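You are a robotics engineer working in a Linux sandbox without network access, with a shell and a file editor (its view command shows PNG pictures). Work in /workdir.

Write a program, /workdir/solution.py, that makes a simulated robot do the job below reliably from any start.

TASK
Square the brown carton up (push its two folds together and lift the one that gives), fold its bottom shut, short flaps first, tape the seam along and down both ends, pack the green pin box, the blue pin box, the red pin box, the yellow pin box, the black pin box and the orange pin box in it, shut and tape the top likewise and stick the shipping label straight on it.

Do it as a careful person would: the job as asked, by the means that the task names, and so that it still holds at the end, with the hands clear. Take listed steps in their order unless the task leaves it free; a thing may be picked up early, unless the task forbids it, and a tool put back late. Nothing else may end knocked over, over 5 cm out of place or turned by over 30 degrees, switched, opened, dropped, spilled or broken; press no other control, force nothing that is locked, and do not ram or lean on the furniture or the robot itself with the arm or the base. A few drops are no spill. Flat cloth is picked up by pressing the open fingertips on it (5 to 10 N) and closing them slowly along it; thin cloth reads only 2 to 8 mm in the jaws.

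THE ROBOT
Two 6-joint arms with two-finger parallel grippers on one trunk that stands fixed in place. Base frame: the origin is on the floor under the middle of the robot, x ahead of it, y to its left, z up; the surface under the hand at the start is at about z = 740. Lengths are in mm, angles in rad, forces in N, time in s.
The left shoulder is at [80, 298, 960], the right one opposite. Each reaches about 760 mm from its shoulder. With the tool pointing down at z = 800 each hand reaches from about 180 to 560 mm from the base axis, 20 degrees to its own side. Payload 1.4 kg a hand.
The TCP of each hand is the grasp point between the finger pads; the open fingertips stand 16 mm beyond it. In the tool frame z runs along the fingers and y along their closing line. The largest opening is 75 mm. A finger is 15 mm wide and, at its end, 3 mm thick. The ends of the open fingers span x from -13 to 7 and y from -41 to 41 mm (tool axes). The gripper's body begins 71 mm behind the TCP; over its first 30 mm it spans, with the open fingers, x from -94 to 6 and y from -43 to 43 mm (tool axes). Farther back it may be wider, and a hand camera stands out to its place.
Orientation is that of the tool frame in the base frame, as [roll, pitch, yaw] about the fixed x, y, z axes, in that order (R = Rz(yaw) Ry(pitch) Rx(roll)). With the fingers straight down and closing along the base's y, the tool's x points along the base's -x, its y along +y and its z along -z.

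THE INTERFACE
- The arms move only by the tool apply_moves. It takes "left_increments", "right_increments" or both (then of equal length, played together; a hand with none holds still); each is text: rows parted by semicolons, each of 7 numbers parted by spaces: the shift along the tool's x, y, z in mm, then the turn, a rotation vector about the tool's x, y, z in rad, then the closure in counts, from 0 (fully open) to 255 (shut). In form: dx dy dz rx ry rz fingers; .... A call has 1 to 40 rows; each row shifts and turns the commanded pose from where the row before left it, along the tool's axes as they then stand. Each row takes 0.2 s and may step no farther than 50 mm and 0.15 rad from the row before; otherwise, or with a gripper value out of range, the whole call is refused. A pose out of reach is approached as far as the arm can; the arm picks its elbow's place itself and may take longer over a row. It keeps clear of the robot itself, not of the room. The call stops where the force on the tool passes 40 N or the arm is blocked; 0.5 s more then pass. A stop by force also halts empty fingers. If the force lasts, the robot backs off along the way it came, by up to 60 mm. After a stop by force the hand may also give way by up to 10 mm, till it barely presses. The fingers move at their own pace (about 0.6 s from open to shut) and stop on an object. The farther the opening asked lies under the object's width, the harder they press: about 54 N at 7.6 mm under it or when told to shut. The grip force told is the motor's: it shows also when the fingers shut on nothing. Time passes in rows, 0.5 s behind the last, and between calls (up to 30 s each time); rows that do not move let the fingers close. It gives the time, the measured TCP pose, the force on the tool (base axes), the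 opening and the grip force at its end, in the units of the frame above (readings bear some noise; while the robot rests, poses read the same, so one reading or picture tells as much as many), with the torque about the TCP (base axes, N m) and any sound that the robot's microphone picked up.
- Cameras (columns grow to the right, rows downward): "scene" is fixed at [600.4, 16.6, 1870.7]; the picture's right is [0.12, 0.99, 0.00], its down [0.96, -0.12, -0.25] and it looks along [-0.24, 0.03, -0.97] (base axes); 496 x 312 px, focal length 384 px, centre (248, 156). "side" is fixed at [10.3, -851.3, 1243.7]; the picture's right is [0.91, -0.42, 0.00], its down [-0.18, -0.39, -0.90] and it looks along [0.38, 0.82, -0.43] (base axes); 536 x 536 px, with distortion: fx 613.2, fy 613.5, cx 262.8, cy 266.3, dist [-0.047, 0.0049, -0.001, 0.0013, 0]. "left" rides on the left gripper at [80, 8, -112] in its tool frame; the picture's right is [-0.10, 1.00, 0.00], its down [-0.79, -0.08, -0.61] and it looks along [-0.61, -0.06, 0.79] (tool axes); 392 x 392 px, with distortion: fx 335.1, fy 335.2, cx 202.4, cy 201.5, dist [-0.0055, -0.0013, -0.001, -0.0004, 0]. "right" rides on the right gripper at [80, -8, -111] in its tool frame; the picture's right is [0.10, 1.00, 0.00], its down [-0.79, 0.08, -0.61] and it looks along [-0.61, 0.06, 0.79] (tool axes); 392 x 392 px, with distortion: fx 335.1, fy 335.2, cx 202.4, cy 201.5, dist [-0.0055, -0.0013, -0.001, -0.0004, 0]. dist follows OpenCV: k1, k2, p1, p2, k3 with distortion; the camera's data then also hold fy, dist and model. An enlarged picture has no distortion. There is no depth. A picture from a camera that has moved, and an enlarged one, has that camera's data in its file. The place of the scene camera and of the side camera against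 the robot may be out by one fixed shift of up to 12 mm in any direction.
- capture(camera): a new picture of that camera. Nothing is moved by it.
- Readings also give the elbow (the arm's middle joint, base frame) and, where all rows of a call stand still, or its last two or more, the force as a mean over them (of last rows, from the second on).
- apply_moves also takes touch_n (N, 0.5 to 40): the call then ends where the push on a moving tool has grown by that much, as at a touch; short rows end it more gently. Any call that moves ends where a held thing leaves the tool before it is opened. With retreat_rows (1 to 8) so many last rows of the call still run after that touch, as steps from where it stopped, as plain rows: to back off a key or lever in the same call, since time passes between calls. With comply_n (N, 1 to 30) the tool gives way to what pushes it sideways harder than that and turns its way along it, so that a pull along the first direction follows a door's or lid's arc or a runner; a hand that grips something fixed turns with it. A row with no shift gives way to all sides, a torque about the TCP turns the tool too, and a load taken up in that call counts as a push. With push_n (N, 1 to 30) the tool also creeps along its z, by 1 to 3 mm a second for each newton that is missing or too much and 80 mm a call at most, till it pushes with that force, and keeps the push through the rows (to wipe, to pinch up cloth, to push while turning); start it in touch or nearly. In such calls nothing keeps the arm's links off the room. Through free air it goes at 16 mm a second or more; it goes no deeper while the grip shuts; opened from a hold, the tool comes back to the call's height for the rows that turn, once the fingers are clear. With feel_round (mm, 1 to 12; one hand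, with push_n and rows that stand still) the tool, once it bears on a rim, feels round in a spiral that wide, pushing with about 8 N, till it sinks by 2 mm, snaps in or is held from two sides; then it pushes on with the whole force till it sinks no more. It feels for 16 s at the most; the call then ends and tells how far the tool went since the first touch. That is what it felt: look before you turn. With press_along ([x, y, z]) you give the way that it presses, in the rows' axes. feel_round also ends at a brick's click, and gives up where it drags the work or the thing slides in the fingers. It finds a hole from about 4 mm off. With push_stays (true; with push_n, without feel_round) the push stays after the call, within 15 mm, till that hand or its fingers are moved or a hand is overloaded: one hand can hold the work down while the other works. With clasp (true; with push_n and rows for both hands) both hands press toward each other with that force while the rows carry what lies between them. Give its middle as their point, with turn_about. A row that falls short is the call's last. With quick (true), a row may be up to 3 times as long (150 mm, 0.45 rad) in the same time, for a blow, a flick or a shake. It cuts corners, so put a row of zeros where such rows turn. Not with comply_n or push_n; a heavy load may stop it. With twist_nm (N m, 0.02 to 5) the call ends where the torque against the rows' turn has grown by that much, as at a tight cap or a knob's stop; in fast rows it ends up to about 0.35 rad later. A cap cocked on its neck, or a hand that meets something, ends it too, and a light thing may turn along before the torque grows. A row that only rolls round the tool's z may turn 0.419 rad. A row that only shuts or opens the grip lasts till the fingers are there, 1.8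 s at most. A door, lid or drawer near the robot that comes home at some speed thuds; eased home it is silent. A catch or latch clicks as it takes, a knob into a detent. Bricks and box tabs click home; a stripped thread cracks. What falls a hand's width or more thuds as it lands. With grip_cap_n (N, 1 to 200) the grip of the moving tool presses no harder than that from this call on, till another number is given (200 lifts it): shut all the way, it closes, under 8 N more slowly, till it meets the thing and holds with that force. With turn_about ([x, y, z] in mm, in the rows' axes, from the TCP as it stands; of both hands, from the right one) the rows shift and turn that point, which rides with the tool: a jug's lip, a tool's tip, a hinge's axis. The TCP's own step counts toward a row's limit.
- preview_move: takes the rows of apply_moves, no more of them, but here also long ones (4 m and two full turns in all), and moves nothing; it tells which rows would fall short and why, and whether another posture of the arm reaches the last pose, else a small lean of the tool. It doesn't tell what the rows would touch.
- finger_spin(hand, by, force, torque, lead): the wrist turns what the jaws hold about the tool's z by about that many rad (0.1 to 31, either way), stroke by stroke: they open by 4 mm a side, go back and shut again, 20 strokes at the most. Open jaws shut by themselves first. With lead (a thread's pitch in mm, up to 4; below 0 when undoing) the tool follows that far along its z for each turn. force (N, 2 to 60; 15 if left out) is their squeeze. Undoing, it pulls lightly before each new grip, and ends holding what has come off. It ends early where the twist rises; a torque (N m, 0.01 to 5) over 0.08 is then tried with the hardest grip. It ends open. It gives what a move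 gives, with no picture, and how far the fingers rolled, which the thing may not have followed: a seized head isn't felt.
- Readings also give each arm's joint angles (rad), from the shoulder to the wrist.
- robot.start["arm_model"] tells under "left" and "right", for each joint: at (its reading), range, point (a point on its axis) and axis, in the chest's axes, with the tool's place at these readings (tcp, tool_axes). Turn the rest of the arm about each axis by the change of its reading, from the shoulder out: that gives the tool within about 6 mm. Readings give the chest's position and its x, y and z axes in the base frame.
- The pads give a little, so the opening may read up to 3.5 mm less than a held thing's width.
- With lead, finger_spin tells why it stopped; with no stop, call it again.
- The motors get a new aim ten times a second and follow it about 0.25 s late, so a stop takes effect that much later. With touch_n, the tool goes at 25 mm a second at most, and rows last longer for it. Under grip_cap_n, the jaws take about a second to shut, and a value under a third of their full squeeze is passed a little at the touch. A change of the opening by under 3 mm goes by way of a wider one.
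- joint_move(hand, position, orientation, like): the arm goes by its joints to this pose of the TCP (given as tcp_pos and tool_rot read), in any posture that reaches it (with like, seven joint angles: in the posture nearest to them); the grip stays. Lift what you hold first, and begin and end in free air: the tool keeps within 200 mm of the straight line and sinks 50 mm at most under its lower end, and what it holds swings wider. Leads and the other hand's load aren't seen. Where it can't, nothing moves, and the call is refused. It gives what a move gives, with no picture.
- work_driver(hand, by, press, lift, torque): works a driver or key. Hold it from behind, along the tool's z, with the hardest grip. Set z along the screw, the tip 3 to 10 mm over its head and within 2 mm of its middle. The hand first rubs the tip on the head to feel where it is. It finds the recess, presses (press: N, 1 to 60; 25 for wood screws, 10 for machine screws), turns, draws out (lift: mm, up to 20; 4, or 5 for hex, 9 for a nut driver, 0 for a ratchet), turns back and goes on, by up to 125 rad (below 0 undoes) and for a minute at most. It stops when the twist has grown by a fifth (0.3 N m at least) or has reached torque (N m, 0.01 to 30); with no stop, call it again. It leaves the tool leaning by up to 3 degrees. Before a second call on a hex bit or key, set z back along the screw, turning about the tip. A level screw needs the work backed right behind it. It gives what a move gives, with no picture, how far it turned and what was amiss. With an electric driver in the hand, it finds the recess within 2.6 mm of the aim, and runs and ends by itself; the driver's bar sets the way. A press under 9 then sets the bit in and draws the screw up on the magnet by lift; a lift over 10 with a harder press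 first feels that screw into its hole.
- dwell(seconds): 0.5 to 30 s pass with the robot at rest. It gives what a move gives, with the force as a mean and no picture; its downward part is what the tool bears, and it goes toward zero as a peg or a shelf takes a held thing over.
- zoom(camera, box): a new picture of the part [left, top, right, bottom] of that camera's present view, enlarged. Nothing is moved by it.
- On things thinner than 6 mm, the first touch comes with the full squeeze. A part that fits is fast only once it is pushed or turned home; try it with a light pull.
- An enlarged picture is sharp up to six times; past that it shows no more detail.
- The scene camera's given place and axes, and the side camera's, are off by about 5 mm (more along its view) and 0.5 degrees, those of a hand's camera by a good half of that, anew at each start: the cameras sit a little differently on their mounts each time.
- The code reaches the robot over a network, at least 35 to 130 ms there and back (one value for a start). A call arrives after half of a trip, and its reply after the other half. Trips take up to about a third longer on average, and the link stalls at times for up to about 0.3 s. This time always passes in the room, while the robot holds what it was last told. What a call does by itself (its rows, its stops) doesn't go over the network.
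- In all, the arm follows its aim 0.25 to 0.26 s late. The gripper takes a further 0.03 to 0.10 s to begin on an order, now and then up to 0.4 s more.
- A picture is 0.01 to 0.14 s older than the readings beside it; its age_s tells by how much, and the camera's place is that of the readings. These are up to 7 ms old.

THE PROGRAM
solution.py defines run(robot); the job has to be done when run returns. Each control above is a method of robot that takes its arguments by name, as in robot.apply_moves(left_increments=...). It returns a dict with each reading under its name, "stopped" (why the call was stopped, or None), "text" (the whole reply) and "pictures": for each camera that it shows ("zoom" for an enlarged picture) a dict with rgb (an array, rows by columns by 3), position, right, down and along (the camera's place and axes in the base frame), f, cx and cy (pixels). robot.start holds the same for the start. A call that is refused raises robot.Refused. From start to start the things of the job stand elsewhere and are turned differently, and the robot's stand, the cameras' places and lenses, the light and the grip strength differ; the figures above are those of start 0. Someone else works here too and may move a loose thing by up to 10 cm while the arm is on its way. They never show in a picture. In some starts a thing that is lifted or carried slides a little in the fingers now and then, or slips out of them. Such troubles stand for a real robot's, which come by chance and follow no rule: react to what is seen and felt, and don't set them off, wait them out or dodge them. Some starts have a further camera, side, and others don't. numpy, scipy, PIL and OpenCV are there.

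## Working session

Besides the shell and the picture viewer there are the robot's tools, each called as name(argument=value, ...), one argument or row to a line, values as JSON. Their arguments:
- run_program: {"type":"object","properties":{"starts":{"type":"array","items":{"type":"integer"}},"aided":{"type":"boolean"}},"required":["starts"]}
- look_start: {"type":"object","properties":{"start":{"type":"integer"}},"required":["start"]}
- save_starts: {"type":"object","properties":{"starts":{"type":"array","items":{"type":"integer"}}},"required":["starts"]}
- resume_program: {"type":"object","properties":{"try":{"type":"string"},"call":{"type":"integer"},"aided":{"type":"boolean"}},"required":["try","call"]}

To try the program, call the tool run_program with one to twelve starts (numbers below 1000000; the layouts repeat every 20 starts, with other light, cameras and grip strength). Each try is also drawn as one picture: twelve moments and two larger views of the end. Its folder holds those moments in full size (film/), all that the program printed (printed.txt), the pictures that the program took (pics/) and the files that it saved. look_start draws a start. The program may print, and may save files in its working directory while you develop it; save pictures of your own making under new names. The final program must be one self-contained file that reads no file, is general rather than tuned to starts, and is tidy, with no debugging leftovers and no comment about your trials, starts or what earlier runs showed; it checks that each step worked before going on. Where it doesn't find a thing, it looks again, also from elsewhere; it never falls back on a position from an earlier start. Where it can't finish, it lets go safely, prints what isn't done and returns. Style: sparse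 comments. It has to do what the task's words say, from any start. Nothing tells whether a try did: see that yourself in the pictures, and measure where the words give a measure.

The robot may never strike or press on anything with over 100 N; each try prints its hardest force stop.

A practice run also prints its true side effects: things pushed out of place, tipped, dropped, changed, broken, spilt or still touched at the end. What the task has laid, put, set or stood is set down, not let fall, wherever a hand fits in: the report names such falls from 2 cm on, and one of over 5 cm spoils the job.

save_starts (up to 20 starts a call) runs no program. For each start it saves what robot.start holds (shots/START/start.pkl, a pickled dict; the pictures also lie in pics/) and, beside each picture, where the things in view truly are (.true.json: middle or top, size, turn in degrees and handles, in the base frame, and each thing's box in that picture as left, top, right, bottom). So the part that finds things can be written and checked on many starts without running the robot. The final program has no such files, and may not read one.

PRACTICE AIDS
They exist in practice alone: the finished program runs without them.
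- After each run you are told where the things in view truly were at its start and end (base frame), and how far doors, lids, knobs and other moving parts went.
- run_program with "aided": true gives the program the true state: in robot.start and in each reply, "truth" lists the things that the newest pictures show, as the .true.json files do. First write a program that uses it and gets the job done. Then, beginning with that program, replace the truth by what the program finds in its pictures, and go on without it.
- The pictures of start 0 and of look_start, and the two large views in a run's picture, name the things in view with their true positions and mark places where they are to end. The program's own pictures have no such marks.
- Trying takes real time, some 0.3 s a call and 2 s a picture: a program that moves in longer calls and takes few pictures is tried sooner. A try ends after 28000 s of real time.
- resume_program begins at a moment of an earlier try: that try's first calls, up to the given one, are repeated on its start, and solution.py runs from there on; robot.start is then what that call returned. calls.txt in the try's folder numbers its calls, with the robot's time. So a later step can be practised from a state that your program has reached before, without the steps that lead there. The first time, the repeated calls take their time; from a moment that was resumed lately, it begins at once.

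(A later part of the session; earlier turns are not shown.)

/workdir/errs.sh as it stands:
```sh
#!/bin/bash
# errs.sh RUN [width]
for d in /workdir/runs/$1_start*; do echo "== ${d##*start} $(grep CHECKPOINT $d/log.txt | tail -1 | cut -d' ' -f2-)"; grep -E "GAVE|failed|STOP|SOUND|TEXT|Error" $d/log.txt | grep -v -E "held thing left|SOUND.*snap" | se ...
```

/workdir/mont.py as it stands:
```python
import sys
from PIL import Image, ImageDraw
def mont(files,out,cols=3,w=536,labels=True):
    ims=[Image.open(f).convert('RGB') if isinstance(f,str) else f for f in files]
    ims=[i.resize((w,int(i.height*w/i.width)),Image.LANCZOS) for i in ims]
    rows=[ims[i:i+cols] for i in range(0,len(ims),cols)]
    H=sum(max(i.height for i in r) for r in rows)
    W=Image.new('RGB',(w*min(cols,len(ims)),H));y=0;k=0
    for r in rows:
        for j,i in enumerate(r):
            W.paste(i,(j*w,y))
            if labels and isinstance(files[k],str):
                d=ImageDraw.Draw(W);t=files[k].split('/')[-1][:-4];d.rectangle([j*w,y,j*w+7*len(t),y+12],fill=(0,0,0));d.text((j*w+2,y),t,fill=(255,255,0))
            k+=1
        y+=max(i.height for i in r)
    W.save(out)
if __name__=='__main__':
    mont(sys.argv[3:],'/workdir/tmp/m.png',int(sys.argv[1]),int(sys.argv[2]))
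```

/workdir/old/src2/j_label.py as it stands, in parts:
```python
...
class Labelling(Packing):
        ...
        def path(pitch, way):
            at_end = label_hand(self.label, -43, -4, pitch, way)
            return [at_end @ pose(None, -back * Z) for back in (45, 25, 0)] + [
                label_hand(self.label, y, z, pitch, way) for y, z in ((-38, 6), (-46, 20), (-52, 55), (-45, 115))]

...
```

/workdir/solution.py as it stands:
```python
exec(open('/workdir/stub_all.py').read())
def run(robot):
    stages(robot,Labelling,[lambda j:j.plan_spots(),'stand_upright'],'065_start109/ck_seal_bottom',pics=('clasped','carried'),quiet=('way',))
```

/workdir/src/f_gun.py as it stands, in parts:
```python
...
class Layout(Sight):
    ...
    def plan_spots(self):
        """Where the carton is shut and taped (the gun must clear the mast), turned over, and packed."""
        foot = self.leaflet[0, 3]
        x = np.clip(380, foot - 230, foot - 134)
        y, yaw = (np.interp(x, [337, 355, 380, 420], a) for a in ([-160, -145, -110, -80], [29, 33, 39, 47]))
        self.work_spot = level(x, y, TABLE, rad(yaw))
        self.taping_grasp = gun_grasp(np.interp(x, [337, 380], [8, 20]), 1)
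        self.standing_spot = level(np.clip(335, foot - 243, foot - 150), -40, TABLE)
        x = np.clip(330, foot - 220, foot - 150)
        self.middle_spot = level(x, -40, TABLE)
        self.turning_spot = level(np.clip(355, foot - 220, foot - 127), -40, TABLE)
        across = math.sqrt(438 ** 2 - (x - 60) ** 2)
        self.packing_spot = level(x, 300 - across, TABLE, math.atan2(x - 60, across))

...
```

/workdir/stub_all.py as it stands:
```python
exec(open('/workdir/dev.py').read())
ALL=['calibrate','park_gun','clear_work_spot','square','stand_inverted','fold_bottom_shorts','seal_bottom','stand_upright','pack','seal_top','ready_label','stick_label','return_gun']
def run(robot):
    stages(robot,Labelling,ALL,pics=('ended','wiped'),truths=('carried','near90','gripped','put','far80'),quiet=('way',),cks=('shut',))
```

```bash
cd /workdir && cat > tmp/e.py <<'E'
import sys;sys.path.insert(0,'.');from ed import *
sub('f_gun.py','[29, 33, 39, 47]','[26, 30.5, 37, 46]')
E
python3 tmp/e.py; cat all20.sh; time ./all20.sh but 2>&1 | cut -c1-220 | tail -44; df -h /workdir | tail -1
```

```text
#!/bin/bash
# all20.sh MODES [layouts]
cd /workdir; m=$1; shift; L=(${@:-0 1 2 3 4 5 6 7 8 9 10 11 12 13 14 15 16 17 18 19}); A=(); B=()
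for i in ${!L[@]}; do if ((i%2)); then B+=(${L[$i]}); else A+=(${L[$i]}); fi; done
export OMP_NUM_THREADS=1 OPENBLAS_NUM_THREADS=1
python3 t_d.py $m ${A[@]} > tmp/o1 2>&1 & python3 t_d.py $m ${B[@]} > tmp/o2 2>&1; wait; cat tmp/o1 tmp/o2
   seal_bottom 163s cpu1 arms=27@end_strip:118/23,32 r:gun=-6@grip_gun:135
   seal_top 170s cpu1 arms=-15@shut_top:624/24,27 r:gun=-6@let_go_gun:175
14 [497.5 -31.8] <364,-133,740|32.7>
   seal_bottom 163s cpu1 arms=27@end_strip:118/23,32 r:gun=-2@grip_gun:133
   seal_top 172s cpu1 arms=-8@shut_top:624/24,27 r:gun=-2@grip_gun:133
16 [578.9  14.1] <380,-110,740|37.0>
   move_gun 24s cpu0 r:feeder=-3@take_gun:160
   seal_bottom 167s cpu1 arms=27@end_strip:118/23,32 r:gun=-6@grip_gun:135
   seal_top 175s cpu1 arms=-8@shut_top:624/24,27 r:gun=-6@grip_gun:135
18 [590.5 -87.1] <380,-110,740|37.0>
   seal_bottom 168s cpu1 arms=27@end_strip:118/23,32
   seal_top 173s cpu1 arms=-8@shut_top:624/24,27 r:gun=-6@grip_gun:135
1 [581.7   5.4] <380,-110,740|37.0>
   seal_bottom 163s cpu1 arms=27@end_strip:118/23,32 r:gun=-6@grip_gun:135
   seal_top 172s cpu1 arms=-8@shut_top:624/24,27 r:gun=-6@grip_gun:135
3 [544.  26.] <380,-110,740|37.0>
   seal_bottom 164s cpu1 arms=27@end_strip:118/23,32 r:gun=-6@grip_gun:135
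   seal_top 172s cpu1 arms=-15@shut_top:624/24,27 r:gun=-6@let_go_gun:175
5 [542.5  29. ] <380,-110,740|37.0>
   seal_bottom 163s cpu1 arms=27@end_strip:118/23,32 r:gun=-6@grip_gun:135
   seal_top 170s cpu1 arms=-15@shut_top:624/24,27 r:gun=-6@let_go_gun:175
7 [549.  -89.9] <380,-110,740|37.0>
   seal_bottom 166s cpu1 arms=27@end_strip:118/23,32 r:gun=-6@let_go_gun:175
   seal_top 172s cpu1 arms=-15@shut_top:624/24,27 r:gun=-6@let_go_gun:175
9 [473.2  77.3] <339,-158,740|26.6>
   move_gun 42s cpu0 r:gun=-5@slide_gun:145
   seal_bottom 163s cpu1 arms=27@end_strip:118/23,32 r:gun=3@let_go_gun:175
   seal_top 174s cpu1 arms=-15@shut_top:624/24,27 r:gun=3@let_go_gun:175
11 [587.  -28.3] <380,-110,740|37.0>
   move_gun 24s cpu0 r:wall=-14@take_gun:160
   seal_bottom 167s cpu1 arms=27@end_strip:118/23,32 r:gun=-6@grip_gun:135
   seal_top 175s cpu1 arms=-8@shut_top:624/24,27 r:gun=-6@grip_gun:135
13 [535.2 177.6] <380,-110,740|37.0>
   seal_bottom 170s cpu1 arms=27@end_strip:118/23,32 r:gun=-6@grip_gun:135
   seal_top 177s cpu1 arms=-15@shut_top:624/24,27 r:gun=-6@let_go_gun:175
15 [ 491.  -116.9] <357,-142,740|31.0>
   seal_bottom 169s cpu1 arms=27@end_strip:118/23,32 r:gun=-1@let_go_gun:175
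   seal_top 176s cpu1 arms=-15@shut_top:624/24,27 r:gun=-1@let_go_gun:175
17 [650.4 -32. ] <420,-80,740|46.0>
   seal_bottom 167s cpu1 arms=32@end_strip:102/21,32 r:gun=-6@grip_gun:135
   seal_top 175s cpu1 arms=-15@shut_top:624/24,27
19 [568.5  64. ] <380,-110,740|37.0>
   seal_bottom 163s cpu1 arms=27@end_strip:118/23,32 r:gun=-6@grip_gun:135
   seal_top 172s cpu1 arms=-15@shut_top:624/24,27 r:gun=-6@let_go_gun:175
/dev/vda        252G  6.0G   76G   8% /
real	0m50.361s
user	1m38.114s
sys	0m0.135s
```

```bash
cd /workdir && cp stub_all.py solution.py
```

```text
(no output)
```

run_program(
  starts=[124,129,133,122,126,130,134,135,137,123,125,127],
  aided=true,
)

```text
start 124: the program ran to its end; ended at 1540 s after 947 calls; force stops 0; side effects: none; picture: runs/067_start124/film.png
truly, at the start (base frame, mm): brown carton middle [304.0, -27.0, 742.0], turned -82.0 degrees; pin box middle [208.0, 188.0, 755.0], turned 95.0 degrees; brown carton inside top [262.0, -33.0, 823.0], turned -82.0 degrees; pin box middle [288.0, 354.0, 755.0], turned 60.0 degrees; pin box middle [316.0, 188.0, 755.0], turned 138.0 degrees; pin box middle [529.0, 259.0, 755.0], turned -24.0 degrees; pin box middle [435.0, 201.0, 755.0], turned -101.0 degrees; pin box middle [562.0, 366.0, 755.0], turned -151.0 degrees; shipping label middle [413.0, -562.0, 815.0], turned -109.0 degrees; brown carton left wall middle [300.0, 3.0, 748.0], turned to 2.0 degrees (shut 90.0, open 0.0); brown carton left bottom flap middle [215.0, -9.0, 748.0], turned to 0.0 degrees (shut 90.0, open 0.0); brown carton front bottom flap middle [216.0, -39.0, 742.0], turned to 0.0 degrees (shut 90.0, open 0.0); brown carton left top flap middle [384.0, 15.0, 748.0], turned to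 0.0 degrees (shut 90.0, open 0.0); brown carton front top flap middle [392.0, -15.0, 742.0], turned to 0.0 degrees (shut 90.0, open 0.0); brown carton back wall middle [326.0, -185.0, 751.0], turned to 178.0 degrees (shut 90.0, open 0.0); brown carton back bottom flap middle [238.0, -198.0, 751.0], turned to 0.0 degrees (shut 90.0, open 0.0)
truly, at the end (base frame, mm): brown carton middle [414.0, -53.0, 790.0], turned -90.0 degrees; brown carton inside top [332.0, -53.0, 748.0], turned -90.0 degrees; pin box middle [372.0, -34.0, 761.0], turned 92.0 degrees; pin box middle [315.0, -35.0, 761.0], turned -89.0 degrees; pin box middle [371.0, -61.0, 792.0], turned 92.0 degrees; pin box middle [312.0, -67.0, 792.0], turned 92.0 degrees; shipping label middle [302.0, -50.0, 840.0], turned -1.0 degrees; red tape gun middle [390.0, -400.0, 769.0], turned -4.0 degrees; label feeder middle [438.0, -570.0, 777.0], turned -109.0 degrees; brown carton right wall middle [332.0, -168.0, 790.0], turned to 87.8 degrees (shut 90.0, open 0.0); brown carton right top flap middle [331.0, -128.0, 834.0], turned to 89.7 degrees (shut 90.0, open 0.0)
truly, parts that move: brown carton left wall turns from 90 (shut) to 0 (open) degrees: 2 at the start, 2 to 100.2 on the way, 87.8 at the end; brown carton left bottom flap turns from 90 (shut) to 0 (open) degrees: 0 at the start, 0 to 171.6 on the way, 89.7 at the end; brown carton front bottom flap turns from 90 (shut) to 0 (open) degrees: 0 at the start, -7.5 to 90.4 on the way, 90 at the end; brown carton left top flap turns from 90 (shut) to 0 (open) degrees: 0 at the start, -1.2 to 91.2 on the way, 89.7 at the end; brown carton front top flap turns from 90 (shut) to 0 (open) degrees: 0 at the start, -12.4 to 90.3 on the way, 90 at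 the end; brown carton back wall turns from 90 (shut) to 0 (open) degrees: 178 at the start, 45 to 178 on the way, 92.2 at the end; brown carton back bottom flap turns from 90 (shut) to 0 (open) degrees: 0 at the start, -21.9 to 90.4 on the way, 90 at the end; brown carton right bottom flap turns from 90 (shut) to 0 (open) degrees: -0 at the start, -0 to 172 on the way, 89.7 at the end

start 129: the program ran to its end; ended at 1530 s after 941 calls; force stops 0; side effects: none; picture: runs/067_start129/film.png
truly, at the start (base frame, mm): brown carton middle [302.0, 130.0, 742.0], turned -90.0 degrees; pin box middle [315.0, 465.0, 755.0], turned -4.0 degrees; brown carton inside top [260.0, 130.0, 823.0], turned -90.0 degrees; pin box middle [385.0, 287.0, 755.0], turned 0.0 degrees; pin box middle [436.0, 457.0, 755.0], turned 110.0 degrees; pin box middle [298.0, 385.0, 755.0], turned 14.0 degrees; pin box middle [250.0, 300.0, 755.0], turned -20.0 degrees; pin box middle [521.0, 387.0, 755.0], turned -75.0 degrees; shipping label middle [246.0, -429.0, 815.0], turned -80.0 degrees; brown carton back wall middle [301.0, -30.0, 751.0], turned to 178.0 degrees (shut 90.0, open 0.0); brown carton back bottom flap middle [212.0, -29.0, 751.0], turned to 0.0 degrees (shut 90.0, open 0.0); brown carton back top flap middle [390.0, -30.0, 751.0], turned to 0.0 degrees (shut 90.0, open 0.0); brown carton front bottom flap middle [213.0, 131.0, 742.0], turned to 0.0 degrees (shut 90.0, open 0.0); brown carton left wall middle [302.0, 160.0, 748.0], turned to 2.0 degrees (shut 90.0, open 0.0); brown carton left bottom flap middle [217.0, 161.0, 748.0], turned to 0.0 degrees (shut 90.0, open 0.0); brown carton front top flap middle [391.0, 130.0, 742.0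], turned to 0.0 degrees (shut 90.0, open 0.0)
truly, at the end (base frame, mm): brown carton middle [412.0, -39.0, 790.0], turned -87.0 degrees; pin box middle [367.0, -111.0, 762.0], turned -85.0 degrees; brown carton inside top [330.0, -43.0, 748.0], turned -87.0 degrees; pin box middle [302.0, -115.0, 762.0], turned -88.0 degrees; pin box middle [361.0, -20.0, 761.0], turned 93.0 degrees; pin box middle [301.0, -28.0, 761.0], turned -85.0 degrees; pin box middle [365.0, -56.0, 792.0], turned -86.0 degrees; pin box middle [307.0, -60.0, 792.0], turned 95.0 degrees; shipping label middle [297.0, -46.0, 840.0], turned 2.0 degrees; label feeder middle [271.0, -425.0, 777.0], turned -80.0 degrees; red tape gun middle [367.0, -233.0, 769.0], turned -2.0 degrees
truly, parts that move: brown carton back wall turns from 90 (shut) to 0 (open) degrees: 178 at the start, 45 to 178 on the way, 92.4 at the end; brown carton back bottom flap turns from 90 (shut) to 0 (open) degrees: 0 at the start, -17.7 to 90.4 on the way, 90 at the end; brown carton back top flap turns from 90 (shut) to 0 (open) degrees: 0 at the start, -12.2 to 90.3 on the way, 89.9 at the end; brown carton front bottom flap turns from 90 (shut) to 0 (open) degrees: 0 at the start, -9 to 90.4 on the way, 90 at the end; brown carton left wall turns from 90 (shut) to 0 (open) degrees: 2 at the start, 2 to 135 on the way, 87.6 at the end; brown carton left bottom flap turns from 90 (shut) to 0 (open) degrees: 0 at the start, -0.4 to 171.7 on the way, 89.7 at the end; brown carton front top flap turns from 90 (shut) to 0 (open) degrees: 0 at the start, -11.7 to 90.3 on the way, 90 at the end; brown carton left top flap turns from 90 (shut) to 0 (open) degrees: 0 at the start, -1.3 to 90 on the way, 89.7 at the end

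start 133: the program ran to its end; ended at 1043 s after 633 calls; force stops 0; side effects: none; picture: runs/067_start133/film.png
truly, at the start (base frame, mm): brown carton middle [358.0, 127.0, 742.0], turned -81.0 degrees; pin box middle [258.0, 306.0, 755.0], turned -110.0 degrees; brown carton inside top [317.0, 121.0, 823.0], turned -81.0 degrees; pin box middle [275.0, 438.0, 755.0], turned -63.0 degrees; pin box middle [352.0, 324.0, 755.0], turned -133.0 degrees; pin box middle [429.0, 436.0, 755.0], turned 61.0 degrees; pin box middle [471.0, 329.0, 755.0], turned -12.0 degrees; pin box middle [538.0, 463.0, 755.0], turned -144.0 degrees; shipping label middle [481.0, -416.0, 815.0], turned -112.0 degrees; brown carton back bottom flap middle [295.0, -45.0, 751.0], turned to 0.0 degrees (shut 90.0, open 0.0); brown carton right bottom flap middle [303.0, -74.0, 745.0], turned to -0.0 degrees (shut 90.0, open 0.0); brown carton front bottom flap middle [270.0, 113.0, 742.0], turned to 0.0 degrees (shut 90.0, open 0.0); brown carton back wall middle [383.0, -31.0, 751.0], turned to 178.0 degrees (shut 90.0, open 0.0); brown carton left bottom flap middle [270.0, 144.0, 748.0], turned to 0.0 degrees (shut 90.0, open 0.0); brown carton right wall middle [387.0, -61.0, 745.0], turned to 2.0 degrees (shut 90.0, open 0.0); brown carton left wall middle [354.0, 157.0, 748.0], turned to 2.0 degrees (shut 90.0, open 0.0)
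truly, at the end (base frame, mm): brown carton middle [417.0, -44.0, 790.0], turned -90.0 degrees; brown carton inside top [336.0, -44.0, 748.0], turned -90.0 degrees; pin box middle [367.0, -25.0, 761.0], turned 91.0 degrees; pin box middle [308.0, -120.0, 762.0], turned 91.0 degrees; pin box middle [304.0, -25.0, 761.0], turned -89.0 degrees; pin box middle [364.0, -44.0, 790.0], turned -88.0 degrees; pin box middle [303.0, -46.0, 790.0], turned 91.0 degrees; shipping label middle [292.0, -35.0, 840.0], turned -1.0 degrees; label feeder middle [506.0, -426.0, 777.0], turned -112.0 degrees
truly, parts that move: brown carton back bottom flap turns from 90 (shut) to 0 (open) degrees: 0 at the start, -16 to 90.5 on the way, 90 at the end; brown carton right bottom flap turns from 90 (shut) to 0 (open) degrees: -0 at the start, -0 to 171.8 on the way, 89.7 at the end; brown carton front bottom flap turns from 90 (shut) to 0 (open) degrees: 0 at the start, -8.3 to 90.5 on the way, 90 at the end; brown carton back wall turns from 90 (shut) to 0 (open) degrees: 178 at the start, 45 to 178 on the way, 92.4 at the end; brown carton left bottom flap turns from 90 (shut) to 0 (open) degrees: 0 at the start, 0 to 172 on the way, 89.7 at the end; brown carton right wall turns from 90 (shut) to 0 (open) degrees: 2 at the start, 2 to 135 on the way, 87.6 at the end; brown carton left wall turns from 90 (shut) to 0 (open) degrees: 2 at the start, 2 to 103 on the way, 87.6 at the end; brown carton left top flap turns from 90 (shut) to 0 (open) degrees: 0 at the start, -1.5 to 94.4 on the way, 89.7 at the end

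start 122: the program ran to its end; ended at 1164 s after 694 calls; force stops 0; side effects: none; picture: runs/067_start122/film.png
truly, at the start (base frame, mm): brown carton middle [334.0, 56.0, 742.0], turned -86.0 degrees; pin box middle [253.0, 223.0, 755.0], turned -28.0 degrees; brown carton inside top [292.0, 53.0, 823.0], turned -86.0 degrees; pin box middle [357.0, 432.0, 755.0], turned -26.0 degrees; pin box middle [356.0, 272.0, 755.0], turned 175.0 degrees; pin box middle [234.0, 397.0, 755.0], turned 14.0 degrees; pin box middle [459.0, 279.0, 755.0], turned -33.0 degrees; pin box middle [470.0, 378.0, 755.0], turned 120.0 degrees; shipping label middle [402.0, -497.0, 815.0], turned -111.0 degrees; brown carton front bottom flap middle [245.0, 50.0, 742.0], turned to 0.0 degrees (shut 90.0, open 0.0); brown carton left bottom flap middle [247.0, 80.0, 748.0], turned to 0.0 degrees (shut 90.0, open 0.0); brown carton left wall middle [332.0, 86.0, 748.0], turned to 2.0 degrees (shut 90.0, open 0.0); brown carton back bottom flap middle [256.0, -110.0, 751.0], turned to 0.0 degrees (shut 90.0, open 0.0); brown carton back wall middle [344.0, -104.0, 751.0], turned to 178.0 degrees (shut 90.0, open 0.0); brown carton left top flap middle [416.0, 91.0, 748.0], turned to 0.0 degrees (shut 90.0, open 0.0); brown carton front top flap middle [422.0, 62.0, 742.0], turned to 0.0 degrees (shut 90.0, open 0.0)
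truly, at the end (base frame, mm): brown carton middle [419.0, -43.0, 790.0], turned -90.0 degrees; pin box middle [372.0, -117.0, 762.0], turned -87.0 degrees; brown carton inside top [337.0, -43.0, 748.0], turned -90.0 degrees; pin box middle [370.0, -22.0, 761.0], turned -89.0 degrees; pin box middle [309.0, -113.0, 762.0], turned 90.0 degrees; pin box middle [306.0, -28.0, 761.0], turned -87.0 degrees; pin box middle [369.0, -43.0, 790.0], turned -87.0 degrees; pin box middle [307.0, -57.0, 792.0], turned 91.0 degrees; shipping label middle [301.0, -42.0, 840.0], turned 0.0 degrees; label feeder middle [426.0, -506.0, 777.0], turned -111.0 degrees; red tape gun middle [368.0, -332.0, 769.0], turned 1.0 degrees
truly, parts that move: brown carton front bottom flap turns from 90 (shut) to 0 (open) degrees: 0 at the start, -4.9 to 90.5 on the way, 90 at the end; brown carton left bottom flap turns from 90 (shut) to 0 (open) degrees: 0 at the start, 0 to 172 on the way, 89.7 at the end; brown carton left wall turns from 90 (shut) to 0 (open) degrees: 2 at the start, 2 to 135 on the way, 87.6 at the end; brown carton back bottom flap turns from 90 (shut) to 0 (open) degrees: 0 at the start, -17.7 to 90.4 on the way, 90 at the end; brown carton back wall turns from 90 (shut) to 0 (open) degrees: 178 at the start, 45 to 178 on the way, 92.4 at the end; brown carton left top flap turns from 90 (shut) to 0 (open) degrees: 0 at the start, -1.5 to 92.3 on the way, 89.7 at the end; brown carton front top flap turns from 90 (shut) to 0 (open) degrees: 0 at the start, -3.3 to 90.3 on the way, 90 at the end; brown carton back top flap turns from 90 (shut) to 0 (open) degrees: 0 at the start, -1.6 to 90.3 on the way, 90 at the end

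start 126: the program ran to its end; ended at 1116 s after 679 calls; force stops 0; side effects: none; picture: runs/067_start126/film.png
truly, at the start (base frame, mm): brown carton middle [339.0, -93.0, 742.0], turned -90.0 degrees; pin box middle [318.0, 136.0, 755.0], turned 20.0 degrees; brown carton inside top [297.0, -93.0, 823.0], turned -90.0 degrees; pin box middle [225.0, 219.0, 755.0], turned -111.0 degrees; pin box middle [309.0, 316.0, 755.0], turned -179.0 degrees; pin box middle [521.0, 259.0, 755.0], turned 89.0 degrees; pin box middle [466.0, 135.0, 755.0], turned -159.0 degrees; pin box middle [334.0, 217.0, 755.0], turned 4.0 degrees; shipping label middle [307.0, -613.0, 815.0], turned -69.0 degrees; brown carton left bottom flap middle [255.0, -63.0, 748.0], turned to 0.0 degrees (shut 90.0, open 0.0); brown carton front bottom flap middle [251.0, -93.0, 742.0], turned to 0.0 degrees (shut 90.0, open 0.0); brown carton left wall middle [340.0, -63.0, 748.0], turned to 2.0 degrees (shut 90.0, open 0.0); brown carton left top flap middle [424.0, -63.0, 748.0], turned to 0.0 degrees (shut 90.0, open 0.0); brown carton front top flap middle [428.0, -94.0, 742.0], turned to 0.0 degrees (shut 90.0, open 0.0); brown carton back bottom flap middle [250.0, -253.0, 751.0], turned to 0.0 degrees (shut 90.0, open 0.0); brown carton back wall middle [339.0, -253.0, 751.0], turned to 178.0 degrees (shut 90.0, open 0.0)
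truly, at the end (base frame, mm): brown carton middle [417.0, -44.0, 790.0], turned -91.0 degrees; pin box middle [366.0, -110.0, 762.0], turned -90.0 degrees; brown carton inside top [335.0, -42.0, 748.0], turned -91.0 degrees; pin box middle [304.0, -111.0, 762.0], turned 88.0 degrees; pin box middle [305.0, -23.0, 761.0], turned 90.0 degrees; pin box middle [364.0, -57.0, 792.0], turned 89.0 degrees; pin box middle [304.0, -56.0, 792.0], turned -90.0 degrees; shipping label middle [307.0, -48.0, 841.0], turned -2.0 degrees; label feeder middle [332.0, -604.0, 777.0], turned -69.0 degrees; red tape gun middle [360.0, -432.0, 769.0], turned 1.0 degrees
truly, parts that move: brown carton left bottom flap turns from 90 (shut) to 0 (open) degrees: 0 at the start, 0 to 170.9 on the way, 89.7 at the end; brown carton front bottom flap turns from 90 (shut) to 0 (open) degrees: 0 at the start, -8.2 to 90.5 on the way, 90 at the end; brown carton left wall turns from 90 (shut) to 0 (open) degrees: 2 at the start, 2 to 100.2 on the way, 87.6 at the end; brown carton left top flap turns from 90 (shut) to 0 (open) degrees: 0 at the start, -1.3 to 93.1 on the way, 89.7 at the end; brown carton front top flap turns from 90 (shut) to 0 (open) degrees: 0 at the start, -0.8 to 90.3 on the way, 90 at the end; brown carton back bottom flap turns from 90 (shut) to 0 (open) degrees: 0 at the start, -18.1 to 90.4 on the way, 90 at the end; brown carton back wall turns from 90 (shut) to 0 (open) degrees: 178 at the start, 45 to 178 on the way, 92.4 at the end; brown carton right bottom flap turns from 90 (shut) to 0 (open) degrees: -0 at the start, -0 to 169.7 on the way, 89.7 at the end

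start 130: the program ran to its end; ended at 1099 s after 694 calls; force stops 0; side effects: none; picture: runs/067_start130/film.png
truly, at the start (base frame, mm): pin box middle [309.0, 196.0, 755.0], turned -140.0 degrees; brown carton inside top [215.0, -90.0, 823.0], turned -91.0 degrees; pin box middle [227.0, 318.0, 755.0], turned -71.0 degrees; pin box middle [266.0, 92.0, 755.0], turned 180.0 degrees; pin box middle [320.0, 297.0, 755.0], turned -46.0 degrees; pin box middle [427.0, 37.0, 755.0], turned 91.0 degrees; pin box middle [519.0, 273.0, 755.0], turned 84.0 degrees; shipping label middle [354.0, -628.0, 815.0], turned -90.0 degrees; brown carton left top flap middle [342.0, -62.0, 748.0], turned to 0.0 degrees (shut 90.0, open 0.0); brown carton front top flap middle [346.0, -92.0, 742.0], turned to 0.0 degrees (shut 90.0, open 0.0); brown carton left wall middle [257.0, -60.0, 748.0], turned to 2.0 degrees (shut 90.0, open 0.0); brown carton back top flap middle [343.0, -252.0, 751.0], turned to 0.0 degrees (shut 90.0, open 0.0); brown carton back wall middle [254.0, -250.0, 751.0], turned to 178.0 degrees (shut 90.0, open 0.0); brown carton left bottom flap middle [172.0, -59.0, 748.0], turned to 0.0 degrees (shut 90.0, open 0.0); carton leaflet middle [561.0, -98.0, 885.0], turned -91.0 degrees; brown carton back bottom flap middle [165.0, -249.0, 751.0], turned to 0.0 degrees (shut 90.0, open 0.0)
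truly, at the end (base frame, mm): brown carton middle [420.0, -39.0, 790.0], turned -90.0 degrees; pin box middle [369.0, -107.0, 762.0], turned 89.0 degrees; brown carton inside top [338.0, -39.0, 748.0], turned -90.0 degrees; pin box middle [368.0, -21.0, 761.0], turned -89.0 degrees; pin box middle [309.0, -110.0, 762.0], turned -89.0 degrees; pin box middle [307.0, -23.0, 761.0], turned -87.0 degrees; pin box middle [369.0, -54.0, 792.0], turned 91.0 degrees; pin box middle [306.0, -54.0, 792.0], turned 92.0 degrees; shipping label middle [313.0, -42.0, 840.0], turned -2.0 degrees; label feeder middle [380.0, -627.0, 777.0], turned -90.0 degrees; red tape gun middle [394.0, -447.0, 769.0], turned -12.0 degrees
truly, parts that move: brown carton left top flap turns from 90 (shut) to 0 (open) degrees: 0 at the start, -1.5 to 91 on the way, 89.7 at the end; brown carton front top flap turns from 90 (shut) to 0 (open) degrees: 0 at the start, -1.4 to 90.3 on the way, 90 at the end; brown carton left wall turns from 90 (shut) to 0 (open) degrees: 2 at the start, 2 to 135 on the way, 87.8 at the end; brown carton back top flap turns from 90 (shut) to 0 (open) degrees: 0 at the start, -1.4 to 90.3 on the way, 90 at the end; brown carton back wall turns from 90 (shut) to 0 (open) degrees: 178 at the start, 45 to 178 on the way, 92.2 at the end; brown carton left bottom flap turns from 90 (shut) to 0 (open) degrees: 0 at the start, 0 to 171.9 on the way, 89.7 at the end; brown carton back bottom flap turns from 90 (shut) to 0 (open) degrees: 0 at the start, -18 to 90.4 on the way, 90 at the end; brown carton front bottom flap turns from 90 (shut) to 0 (open) degrees: 0 at the start, -9.2 to 90.4 on the way, 90.1 at the end

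start 134: the program ran to its end; ended at 1090 s after 677 calls; force stops 0; side effects: none; picture: runs/067_start134/film.png
truly, at the start (base frame, mm): brown carton middle [325.0, 35.0, 742.0], turned -90.0 degrees; pin box middle [240.0, 235.0, 755.0], turned -87.0 degrees; brown carton inside top [283.0, 35.0, 823.0], turned -90.0 degrees; pin box middle [342.0, 446.0, 755.0], turned -37.0 degrees; pin box middle [415.0, 240.0, 755.0], turned 143.0 degrees; pin box middle [308.0, 320.0, 755.0], turned 175.0 degrees; pin box middle [234.0, 413.0, 755.0], turned -136.0 degrees; pin box middle [512.0, 358.0, 755.0], turned 147.0 degrees; shipping label middle [325.0, -495.0, 815.0], turned -90.0 degrees; brown carton left bottom flap middle [240.0, 65.0, 748.0], turned to 0.0 degrees (shut 90.0, open 0.0); brown carton front bottom flap middle [236.0, 35.0, 742.0], turned to 0.0 degrees (shut 90.0, open 0.0); brown carton left wall middle [325.0, 65.0, 748.0], turned to 2.0 degrees (shut 90.0, open 0.0); brown carton back bottom flap middle [236.0, -125.0, 751.0], turned to 0.0 degrees (shut 90.0, open 0.0); brown carton left top flap middle [410.0, 65.0, 748.0], turned to 0.0 degrees (shut 90.0, open 0.0); brown carton back wall middle [325.0, -125.0, 751.0], turned to 178.0 degrees (shut 90.0, open 0.0); brown carton front top flap middle [414.0, 35.0, 742.0], turned to 0.0 degrees (shut 90.0, open 0.0)
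truly, at the end (base frame, mm): brown carton middle [417.0, -33.0, 790.0], turned -90.0 degrees; pin box middle [304.0, -102.0, 762.0], turned -92.0 degrees; brown carton inside top [335.0, -32.0, 748.0], turned -90.0 degrees; pin box middle [369.0, -105.0, 762.0], turned -87.0 degrees; pin box middle [367.0, -14.0, 761.0], turned 91.0 degrees; pin box middle [304.0, -13.0, 761.0], turned 90.0 degrees; pin box middle [366.0, -46.0, 792.0], turned 92.0 degrees; pin box middle [305.0, -53.0, 792.0], turned 92.0 degrees; shipping label middle [305.0, -38.0, 841.0], turned 0.0 degrees; label feeder middle [351.0, -495.0, 777.0], turned -90.0 degrees; red tape gun middle [354.0, -337.0, 769.0], turned 2.0 degrees
truly, parts that move: brown carton left bottom flap turns from 90 (shut) to 0 (open) degrees: 0 at the start, 0 to 172 on the way, 89.7 at the end; brown carton front bottom flap turns from 90 (shut) to 0 (open) degrees: 0 at the start, -9.9 to 90.4 on the way, 90 at the end; brown carton left wall turns from 90 (shut) to 0 (open) degrees: 2 at the start, 2 to 99.3 on the way, 87.6 at the end; brown carton back bottom flap turns from 90 (shut) to 0 (open) degrees: 0 at the start, -21.7 to 90.4 on the way, 90 at the end; brown carton left top flap turns from 90 (shut) to 0 (open) degrees: 0 at the start, -1.4 to 90.9 on the way, 89.7 at the end; brown carton back wall turns from 90 (shut) to 0 (open) degrees: 178 at the start, 45 to 178 on the way, 92.4 at the end; brown carton front top flap turns from 90 (shut) to 0 (open) degrees: 0 at the start, -3.7 to 90.3 on the way, 90 at the end; door lever turns from 0 (shut) to 40 (open) degrees: -0 at the start, -0 to -0 on the way, -0 at the end

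start 135: the program ran to its end; ended at 1211 s after 743 calls; force stops 0; side effects: none; picture: runs/067_start135/film.png
truly, at the start (base frame, mm): brown carton middle [321.0, -110.0, 742.0], turned -84.0 degrees; pin box middle [270.0, 356.0, 755.0], turned -1.0 degrees; brown carton inside top [279.0, -114.0, 823.0], turned -84.0 degrees; pin box middle [215.0, 266.0, 755.0], turned 0.0 degrees; pin box middle [366.0, 126.0, 755.0], turned -8.0 degrees; pin box middle [257.0, 178.0, 755.0], turned -174.0 degrees; pin box middle [545.0, 169.0, 755.0], turned 96.0 degrees; pin box middle [399.0, 295.0, 755.0], turned 83.0 degrees; shipping label middle [383.0, -643.0, 815.0], turned -77.0 degrees; brown carton left bottom flap middle [233.0, -89.0, 748.0], turned to 0.0 degrees (shut 90.0, open 0.0); brown carton left wall middle [318.0, -80.0, 748.0], turned to 2.0 degrees (shut 90.0, open 0.0); brown carton front bottom flap middle [233.0, -120.0, 742.0], turned to 0.0 degrees (shut 90.0, open 0.0); brown carton left top flap middle [402.0, -70.0, 748.0], turned to 0.0 degrees (shut 90.0, open 0.0); brown carton front top flap middle [409.0, -100.0, 742.0], turned to 0.0 degrees (shut 90.0, open 0.0); brown carton back bottom flap middle [250.0, -278.0, 751.0], turned to 0.0 degrees (shut 90.0, open 0.0); brown carton back wall middle [339.0, -269.0, 751.0], turned to 178.0 degrees (shut 90.0, open 0.0)
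truly, at the end (base frame, mm): brown carton middle [417.0, -33.0, 790.0], turned -88.0 degrees; pin box middle [371.0, -102.0, 762.0], turned -87.0 degrees; brown carton inside top [335.0, -36.0, 748.0], turned -88.0 degrees; pin box middle [365.0, -18.0, 761.0], turned -88.0 degrees; pin box middle [306.0, -105.0, 762.0], turned -89.0 degrees; pin box middle [303.0, -20.0, 761.0], turned 93.0 degrees; pin box middle [364.0, -51.0, 792.0], turned 93.0 degrees; pin box middle [304.0, -54.0, 792.0], turned 93.0 degrees; shipping label middle [306.0, -44.0, 841.0], turned 1.0 degrees; red tape gun middle [409.0, -476.0, 769.0], turned 2.0 degrees; label feeder middle [408.0, -637.0, 777.0], turned -77.0 degrees
truly, parts that move: brown carton left bottom flap turns from 90 (shut) to 0 (open) degrees: 0 at the start, -0.3 to 171.7 on the way, 89.7 at the end; brown carton left wall turns from 90 (shut) to 0 (open) degrees: 2 at the start, 2 to 101.2 on the way, 87.6 at the end; brown carton front bottom flap turns from 90 (shut) to 0 (open) degrees: 0 at the start, -10.1 to 90.5 on the way, 90 at the end; brown carton left top flap turns from 90 (shut) to 0 (open) degrees: 0 at the start, -1.4 to 92 on the way, 89.7 at the end; brown carton front top flap turns from 90 (shut) to 0 (open) degrees: 0 at the start, -2.6 to 90.3 on the way, 90 at the end; brown carton back bottom flap turns from 90 (shut) to 0 (open) degrees: 0 at the start, -27.8 to 90.4 on the way, 90 at the end; brown carton back wall turns from 90 (shut) to 0 (open) degrees: 178 at the start, 45 to 178 on the way, 92.4 at the end; brown carton right bottom flap turns from 90 (shut) to 0 (open) degrees: -0 at the start, -0 to 169.8 on the way, 89.7 at the end

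start 137: the program ran to its end; ended at 1155 s after 739 calls; force stops 0; side effects: none; picture: runs/067_start137/film.png
truly, at the start (base frame, mm): pin box middle [384.0, 397.0, 755.0], turned -110.0 degrees; brown carton inside top [433.0, 35.0, 823.0], turned -90.0 degrees; pin box middle [500.0, 363.0, 755.0], turned 173.0 degrees; pin box middle [514.0, 260.0, 755.0], turned -16.0 degrees; pin box middle [482.0, 434.0, 755.0], turned -168.0 degrees; pin box middle [636.0, 250.0, 755.0], turned 83.0 degrees; pin box middle [616.0, 351.0, 755.0], turned 25.0 degrees; shipping label middle [475.0, -495.0, 815.0], turned -90.0 degrees; brown carton front bottom flap middle [386.0, 35.0, 742.0], turned to 0.0 degrees (shut 90.0, open 0.0); brown carton left bottom flap middle [390.0, 65.0, 748.0], turned to 0.0 degrees (shut 90.0, open 0.0); brown carton back bottom flap middle [386.0, -125.0, 751.0], turned to 0.0 degrees (shut 90.0, open 0.0); brown carton right bottom flap middle [390.0, -155.0, 745.0], turned to -0.0 degrees (shut 90.0, open 0.0); brown carton left wall middle [475.0, 65.0, 748.0], turned to 2.0 degrees (shut 90.0, open 0.0); brown carton back wall middle [475.0, -125.0, 751.0], turned to 178.0 degrees (shut 90.0, open 0.0); brown carton right wall middle [475.0, -155.0, 745.0], turned to 2.0 degrees (shut 90.0, open 0.0); brown carton left top flap middle [560.0, 65.0, 748.0], turned to 0.0 degrees (shut 90.0, open 0.0)
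truly, at the end (base frame, mm): brown carton middle [513.0, -22.0, 790.0], turned -84.0 degrees; pin box middle [468.0, -92.0, 762.0], turned 96.0 degrees; brown carton inside top [432.0, -31.0, 748.0], turned -84.0 degrees; pin box middle [461.0, -8.0, 761.0], turned 97.0 degrees; pin box middle [411.0, -102.0, 762.0], turned -84.0 degrees; pin box middle [401.0, -16.0, 761.0], turned 98.0 degrees; pin box middle [466.0, -39.0, 792.0], turned 97.0 degrees; pin box middle [405.0, -46.0, 792.0], turned -83.0 degrees; shipping label middle [395.0, -23.0, 840.0], turned 7.0 degrees; label feeder middle [501.0, -495.0, 777.0], turned -90.0 degrees
truly, parts that move: brown carton front bottom flap turns from 90 (shut) to 0 (open) degrees: 0 at the start, -10.3 to 90.4 on the way, 90 at the end; brown carton left bottom flap turns from 90 (shut) to 0 (open) degrees: 0 at the start, 0 to 172 on the way, 89.7 at the end; brown carton back bottom flap turns from 90 (shut) to 0 (open) degrees: 0 at the start, -11.7 to 90.4 on the way, 90 at the end; brown carton right bottom flap turns from 90 (shut) to 0 (open) degrees: -0 at the start, -0 to 171.1 on the way, 89.7 at the end; brown carton left wall turns from 90 (shut) to 0 (open) degrees: 2 at the start, 2 to 101.8 on the way, 88 at the end; brown carton back wall turns from 90 (shut) to 0 (open) degrees: 178 at the start, 45 to 178 on the way, 92 at the end; brown carton right wall turns from 90 (shut) to 0 (open) degrees: 2 at the start, 2 to 135 on the way, 88 at the end; brown carton left top flap turns from 90 (shut) to 0 (open) degrees: 0 at the start, -1.5 to 90 on the way, 89.7 at the end

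start 123: the program ran to its end; ended at 1189 s after 742 calls; force stops 0; side effects: none; picture: runs/067_start123/film.png
truly, at the start (base frame, mm): brown carton middle [375.0, 85.0, 742.0], turned -90.0 degrees; pin box middle [326.0, 305.0, 755.0], turned 16.0 degrees; brown carton inside top [333.0, 85.0, 823.0], turned -90.0 degrees; pin box middle [276.0, 470.0, 755.0], turned 135.0 degrees; pin box middle [512.0, 443.0, 755.0], turned -129.0 degrees; pin box middle [420.0, 339.0, 755.0], turned -84.0 degrees; pin box middle [534.0, 323.0, 755.0], turned 176.0 degrees; pin box middle [473.0, 244.0, 755.0], turned 148.0 degrees; shipping label middle [375.0, -445.0, 815.0], turned -90.0 degrees; brown carton front bottom flap middle [286.0, 85.0, 742.0], turned to 0.0 degrees (shut 90.0, open 0.0); brown carton left bottom flap middle [290.0, 115.0, 748.0], turned to 0.0 degrees (shut 90.0, open 0.0); brown carton back bottom flap middle [286.0, -75.0, 751.0], turned to 0.0 degrees (shut 90.0, open 0.0); brown carton left wall middle [375.0, 115.0, 748.0], turned to 2.0 degrees (shut 90.0, open 0.0); brown carton back wall middle [375.0, -75.0, 751.0], turned to 178.0 degrees (shut 90.0, open 0.0); brown carton front top flap middle [464.0, 85.0, 742.0], turned to 0.0 degrees (shut 90.0, open 0.0); brown carton left top flap middle [460.0, 115.0, 748.0], turned to 0.0 degrees (shut 90.0, open 0.0)
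truly, at the end (base frame, mm): brown carton middle [418.0, -42.0, 790.0], turned -88.0 degrees; pin box middle [372.0, -118.0, 762.0], turned -87.0 degrees; brown carton inside top [336.0, -45.0, 748.0], turned -88.0 degrees; pin box middle [369.0, -24.0, 761.0], turned 92.0 degrees; pin box middle [309.0, -122.0, 762.0], turned 91.0 degrees; pin box middle [305.0, -26.0, 761.0], turned 93.0 degrees; pin box middle [369.0, -44.0, 790.0], turned 93.0 degrees; pin box middle [307.0, -48.0, 790.0], turned 91.0 degrees; shipping label middle [295.0, -39.0, 840.0], turned 3.0 degrees; label feeder middle [401.0, -445.0, 777.0], turned -90.0 degrees; red tape gun middle [409.0, -291.0, 769.0], turned 3.0 degrees
truly, parts that move: brown carton front bottom flap turns from 90 (shut) to 0 (open) degrees: 0 at the start, -8.8 to 90.4 on the way, 90 at the end; brown carton left bottom flap turns from 90 (shut) to 0 (open) degrees: 0 at the start, 0 to 170.7 on the way, 89.7 at the end; brown carton back bottom flap turns from 90 (shut) to 0 (open) degrees: 0 at the start, -14.1 to 90.4 on the way, 90 at the end; brown carton left wall turns from 90 (shut) to 0 (open) degrees: 2 at the start, 2 to 135 on the way, 87.6 at the end; brown carton back wall turns from 90 (shut) to 0 (open) degrees: 178 at the start, 45 to 178 on the way, 92.4 at the end; brown carton front top flap turns from 90 (shut) to 0 (open) degrees: 0 at the start, -1.6 to 90.3 on the way, 90 at the end; brown carton left top flap turns from 90 (shut) to 0 (open) degrees: 0 at the start, -1.4 to 91.1 on the way, 89.7 at the end; brown carton back top flap turns from 90 (shut) to 0 (open) degrees: 0 at the start, -1.4 to 90.3 on the way, 90 at the end

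start 125: the program ran to its end; ended at 1136 s after 684 calls; force stops 0; side effects: none; picture: runs/067_start125/film.png
truly, at the start (base frame, mm): brown carton middle [375.0, 85.0, 742.0], turned -90.0 degrees; pin box middle [485.0, 466.0, 755.0], turned 18.0 degrees; brown carton inside top [333.0, 85.0, 823.0], turned -90.0 degrees; pin box middle [252.0, 391.0, 755.0], turned -11.0 degrees; pin box middle [270.0, 489.0, 755.0], turned 87.0 degrees; pin box middle [386.0, 443.0, 755.0], turned 118.0 degrees; pin box middle [549.0, 364.0, 755.0], turned -82.0 degrees; pin box middle [466.0, 275.0, 755.0], turned -149.0 degrees; shipping label middle [375.0, -445.0, 815.0], turned -90.0 degrees; brown carton front bottom flap middle [286.0, 85.0, 742.0], turned to 0.0 degrees (shut 90.0, open 0.0); brown carton left bottom flap middle [290.0, 115.0, 748.0], turned to 0.0 degrees (shut 90.0, open 0.0); brown carton back bottom flap middle [286.0, -75.0, 751.0], turned to 0.0 degrees (shut 90.0, open 0.0); brown carton left wall middle [375.0, 115.0, 748.0], turned to 2.0 degrees (shut 90.0, open 0.0); brown carton back wall middle [375.0, -75.0, 751.0], turned to 178.0 degrees (shut 90.0, open 0.0); brown carton front top flap middle [464.0, 85.0, 742.0], turned to 0.0 degrees (shut 90.0, open 0.0); brown carton left top flap middle [460.0, 115.0, 748.0], turned to 0.0 degrees (shut 90.0, open 0.0)
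truly, at the end (base frame, mm): brown carton middle [424.0, -45.0, 790.0], turned -87.0 degrees; pin box middle [379.0, -114.0, 762.0], turned -85.0 degrees; brown carton inside top [342.0, -49.0, 748.0], turned -87.0 degrees; pin box middle [317.0, -121.0, 762.0], turned -88.0 degrees; pin box middle [373.0, -31.0, 761.0], turned -86.0 degrees; pin box middle [310.0, -28.0, 762.0], turned 95.0 degrees; pin box middle [373.0, -58.0, 792.0], turned 94.0 degrees; pin box middle [313.0, -64.0, 792.0], turned 94.0 degrees; shipping label middle [310.0, -52.0, 840.0], turned 3.0 degrees; label feeder middle [401.0, -445.0, 777.0], turned -90.0 degrees; red tape gun middle [408.0, -292.0, 769.0], turned 3.0 degrees
truly, parts that move: brown carton front bottom flap turns from 90 (shut) to 0 (open) degrees: 0 at the start, -6.7 to 90.4 on the way, 90 at the end; brown carton left bottom flap turns from 90 (shut) to 0 (open) degrees: 0 at the start, 0 to 171.7 on the way, 89.7 at the end; brown carton back bottom flap turns from 90 (shut) to 0 (open) degrees: 0 at the start, -17.3 to 90.5 on the way, 90 at the end; brown carton left wall turns from 90 (shut) to 0 (open) degrees: 2 at the start, 2 to 135 on the way, 87.6 at the end; brown carton back wall turns from 90 (shut) to 0 (open) degrees: 178 at the start, 45 to 178 on the way, 92.4 at the end; brown carton front top flap turns from 90 (shut) to 0 (open) degrees: 0 at the start, -3.9 to 90.3 on the way, 90 at the end; brown carton left top flap turns from 90 (shut) to 0 (open) degrees: 0 at the start, -1.3 to 96.4 on the way, 89.7 at the end; brown carton back top flap turns from 90 (shut) to 0 (open) degrees: 0 at the start, -1.4 to 90.3 on the way, 90 at the end

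start 127: the program ran to its end; ended at 1061 s after 659 calls; force stops 0; side effects: none; picture: runs/067_start127/film.png
truly, at the start (base frame, mm): brown carton middle [379.0, -47.0, 742.0], turned -93.0 degrees; pin box middle [588.0, 220.0, 755.0], turned 94.0 degrees; brown carton inside top [337.0, -44.0, 823.0], turned -93.0 degrees; pin box middle [242.0, 195.0, 755.0], turned 92.0 degrees; pin box middle [347.0, 144.0, 755.0], turned -10.0 degrees; pin box middle [337.0, 275.0, 755.0], turned -108.0 degrees; pin box middle [484.0, 204.0, 755.0], turned -18.0 degrees; pin box middle [426.0, 346.0, 755.0], turned 122.0 degrees; shipping label middle [295.0, -572.0, 815.0], turned -77.0 degrees; brown carton front bottom flap middle [290.0, -42.0, 742.0], turned to 0.0 degrees (shut 90.0, open 0.0); brown carton left bottom flap middle [296.0, -12.0, 748.0], turned to 0.0 degrees (shut 90.0, open 0.0); brown carton back bottom flap middle [281.0, -201.0, 751.0], turned to 0.0 degrees (shut 90.0, open 0.0); brown carton left wall middle [381.0, -17.0, 748.0], turned to 2.0 degrees (shut 90.0, open 0.0); brown carton right bottom flap middle [283.0, -232.0, 745.0], turned to -0.0 degrees (shut 90.0, open 0.0); brown carton back wall middle [370.0, -206.0, 751.0], turned to 178.0 degrees (shut 90.0, open 0.0); brown carton right wall middle [368.0, -237.0, 745.0], turned to 2.0 degrees (shut 90.0, open 0.0)
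truly, at the end (base frame, mm): brown carton middle [418.0, -43.0, 790.0], turned -91.0 degrees; pin box middle [370.0, -116.0, 762.0], turned 90.0 degrees; brown carton inside top [337.0, -42.0, 748.0], turned -91.0 degrees; pin box middle [369.0, -22.0, 761.0], turned 90.0 degrees; pin box middle [306.0, -114.0, 762.0], turned -91.0 degrees; pin box middle [305.0, -21.0, 762.0], turned 91.0 degrees; pin box middle [367.0, -42.0, 790.0], turned -90.0 degrees; pin box middle [306.0, -60.0, 792.0], turned 91.0 degrees; shipping label middle [305.0, -40.0, 840.0], turned -1.0 degrees; label feeder middle [320.0, -566.0, 777.0], turned -77.0 degrees; red tape gun middle [433.0, -394.0, 769.0], turned 6.0 degrees
truly, parts that move: brown carton front bottom flap turns from 90 (shut) to 0 (open) degrees: 0 at the start, -8.3 to 90.5 on the way, 90 at the end; brown carton left bottom flap turns from 90 (shut) to 0 (open) degrees: 0 at the start, 0 to 172 on the way, 89.7 at the end; brown carton back bottom flap turns from 90 (shut) to 0 (open) degrees: 0 at the start, -16.4 to 90.4 on the way, 90 at the end; brown carton left wall turns from 90 (shut) to 0 (open) degrees: 2 at the start, 2 to 100.5 on the way, 87.6 at the end; brown carton right bottom flap turns from 90 (shut) to 0 (open) degrees: -0 at the start, -0 to 169 on the way, 89.7 at the end; brown carton back wall turns from 90 (shut) to 0 (open) degrees: 178 at the start, 45 to 178 on the way, 92.4 at the end; brown carton right wall turns from 90 (shut) to 0 (open) degrees: 2 at the start, 2 to 135 on the way, 87.6 at the end; door lever turns from 0 (shut) to 40 (open) degrees: -0 at the start, -0 to -0 on the way, -0 at the end
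```

```bash
cd /workdir && mkdir -p bak/src_1420 && cp src/*.py bak/src_1420/; ./errs.sh 067 130; python3 mont.py 4 390 $(for d in runs/067_*; do ls $d/s*wiped* | tail -1; done)
```

```text
== 122 return_gun call 694 t 1164.2
== 123 return_gun call 742 t 1188.7
580s #355 failed the blue pin box slipped from the fingers
== 124 return_gun call 947 t 1539.7
292s #174 failed the near flap does not lie flat
360s #211 failed the near flap does not lie flat
   SOUND 432 ['heard: thud']
1132s #700 failed the short flaps do not fold in
== 125 return_gun call 684 t 1135.8
   SOUND 348 ['heard: thud']
== 126 return_gun call 679 t 1116.3
== 127 return_gun call 659 t 1061.2
== 129 return_gun call 941 t 1529.8
325s #190 failed the near flap does not lie flat
394s #228 failed the near flap does not lie flat
461s #265 failed the near flap does not lie flat
529s #303 failed the near flap does not lie flat
1124s #688 failed the short flaps do not fold in
   STOP 846 stopped in row 3 (left hand): the arm was blocked (hand on something o [0.5, 0.2, 0.3] [0.8, -0.1, -0.4]
1374s #848 failed stopped in row 3 (left hand): the arm was blocked (hand on something outside); the command
== 130 return_gun call 694 t 1098.5
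== 133 return_gun call 633 t 1042.8
== 134 return_gun call 677 t 1090.0
== 135 return_gun call 743 t 1210.9
123s #81 failed the fingers are not at the carton's folds
   STOP 451 stopped in row 4 (left hand): the force on the tool changed by as much [-0.5, 0.3, 0.6] [0.1, -0.3, 0.4]
737s #453 failed the hand met something over the yellow pin box
== 137 return_gun call 739 t 1154.6
589s #368 failed the red pin box is not where it was
873s #563 failed the tape gun slipped from the fingers backW=92
```

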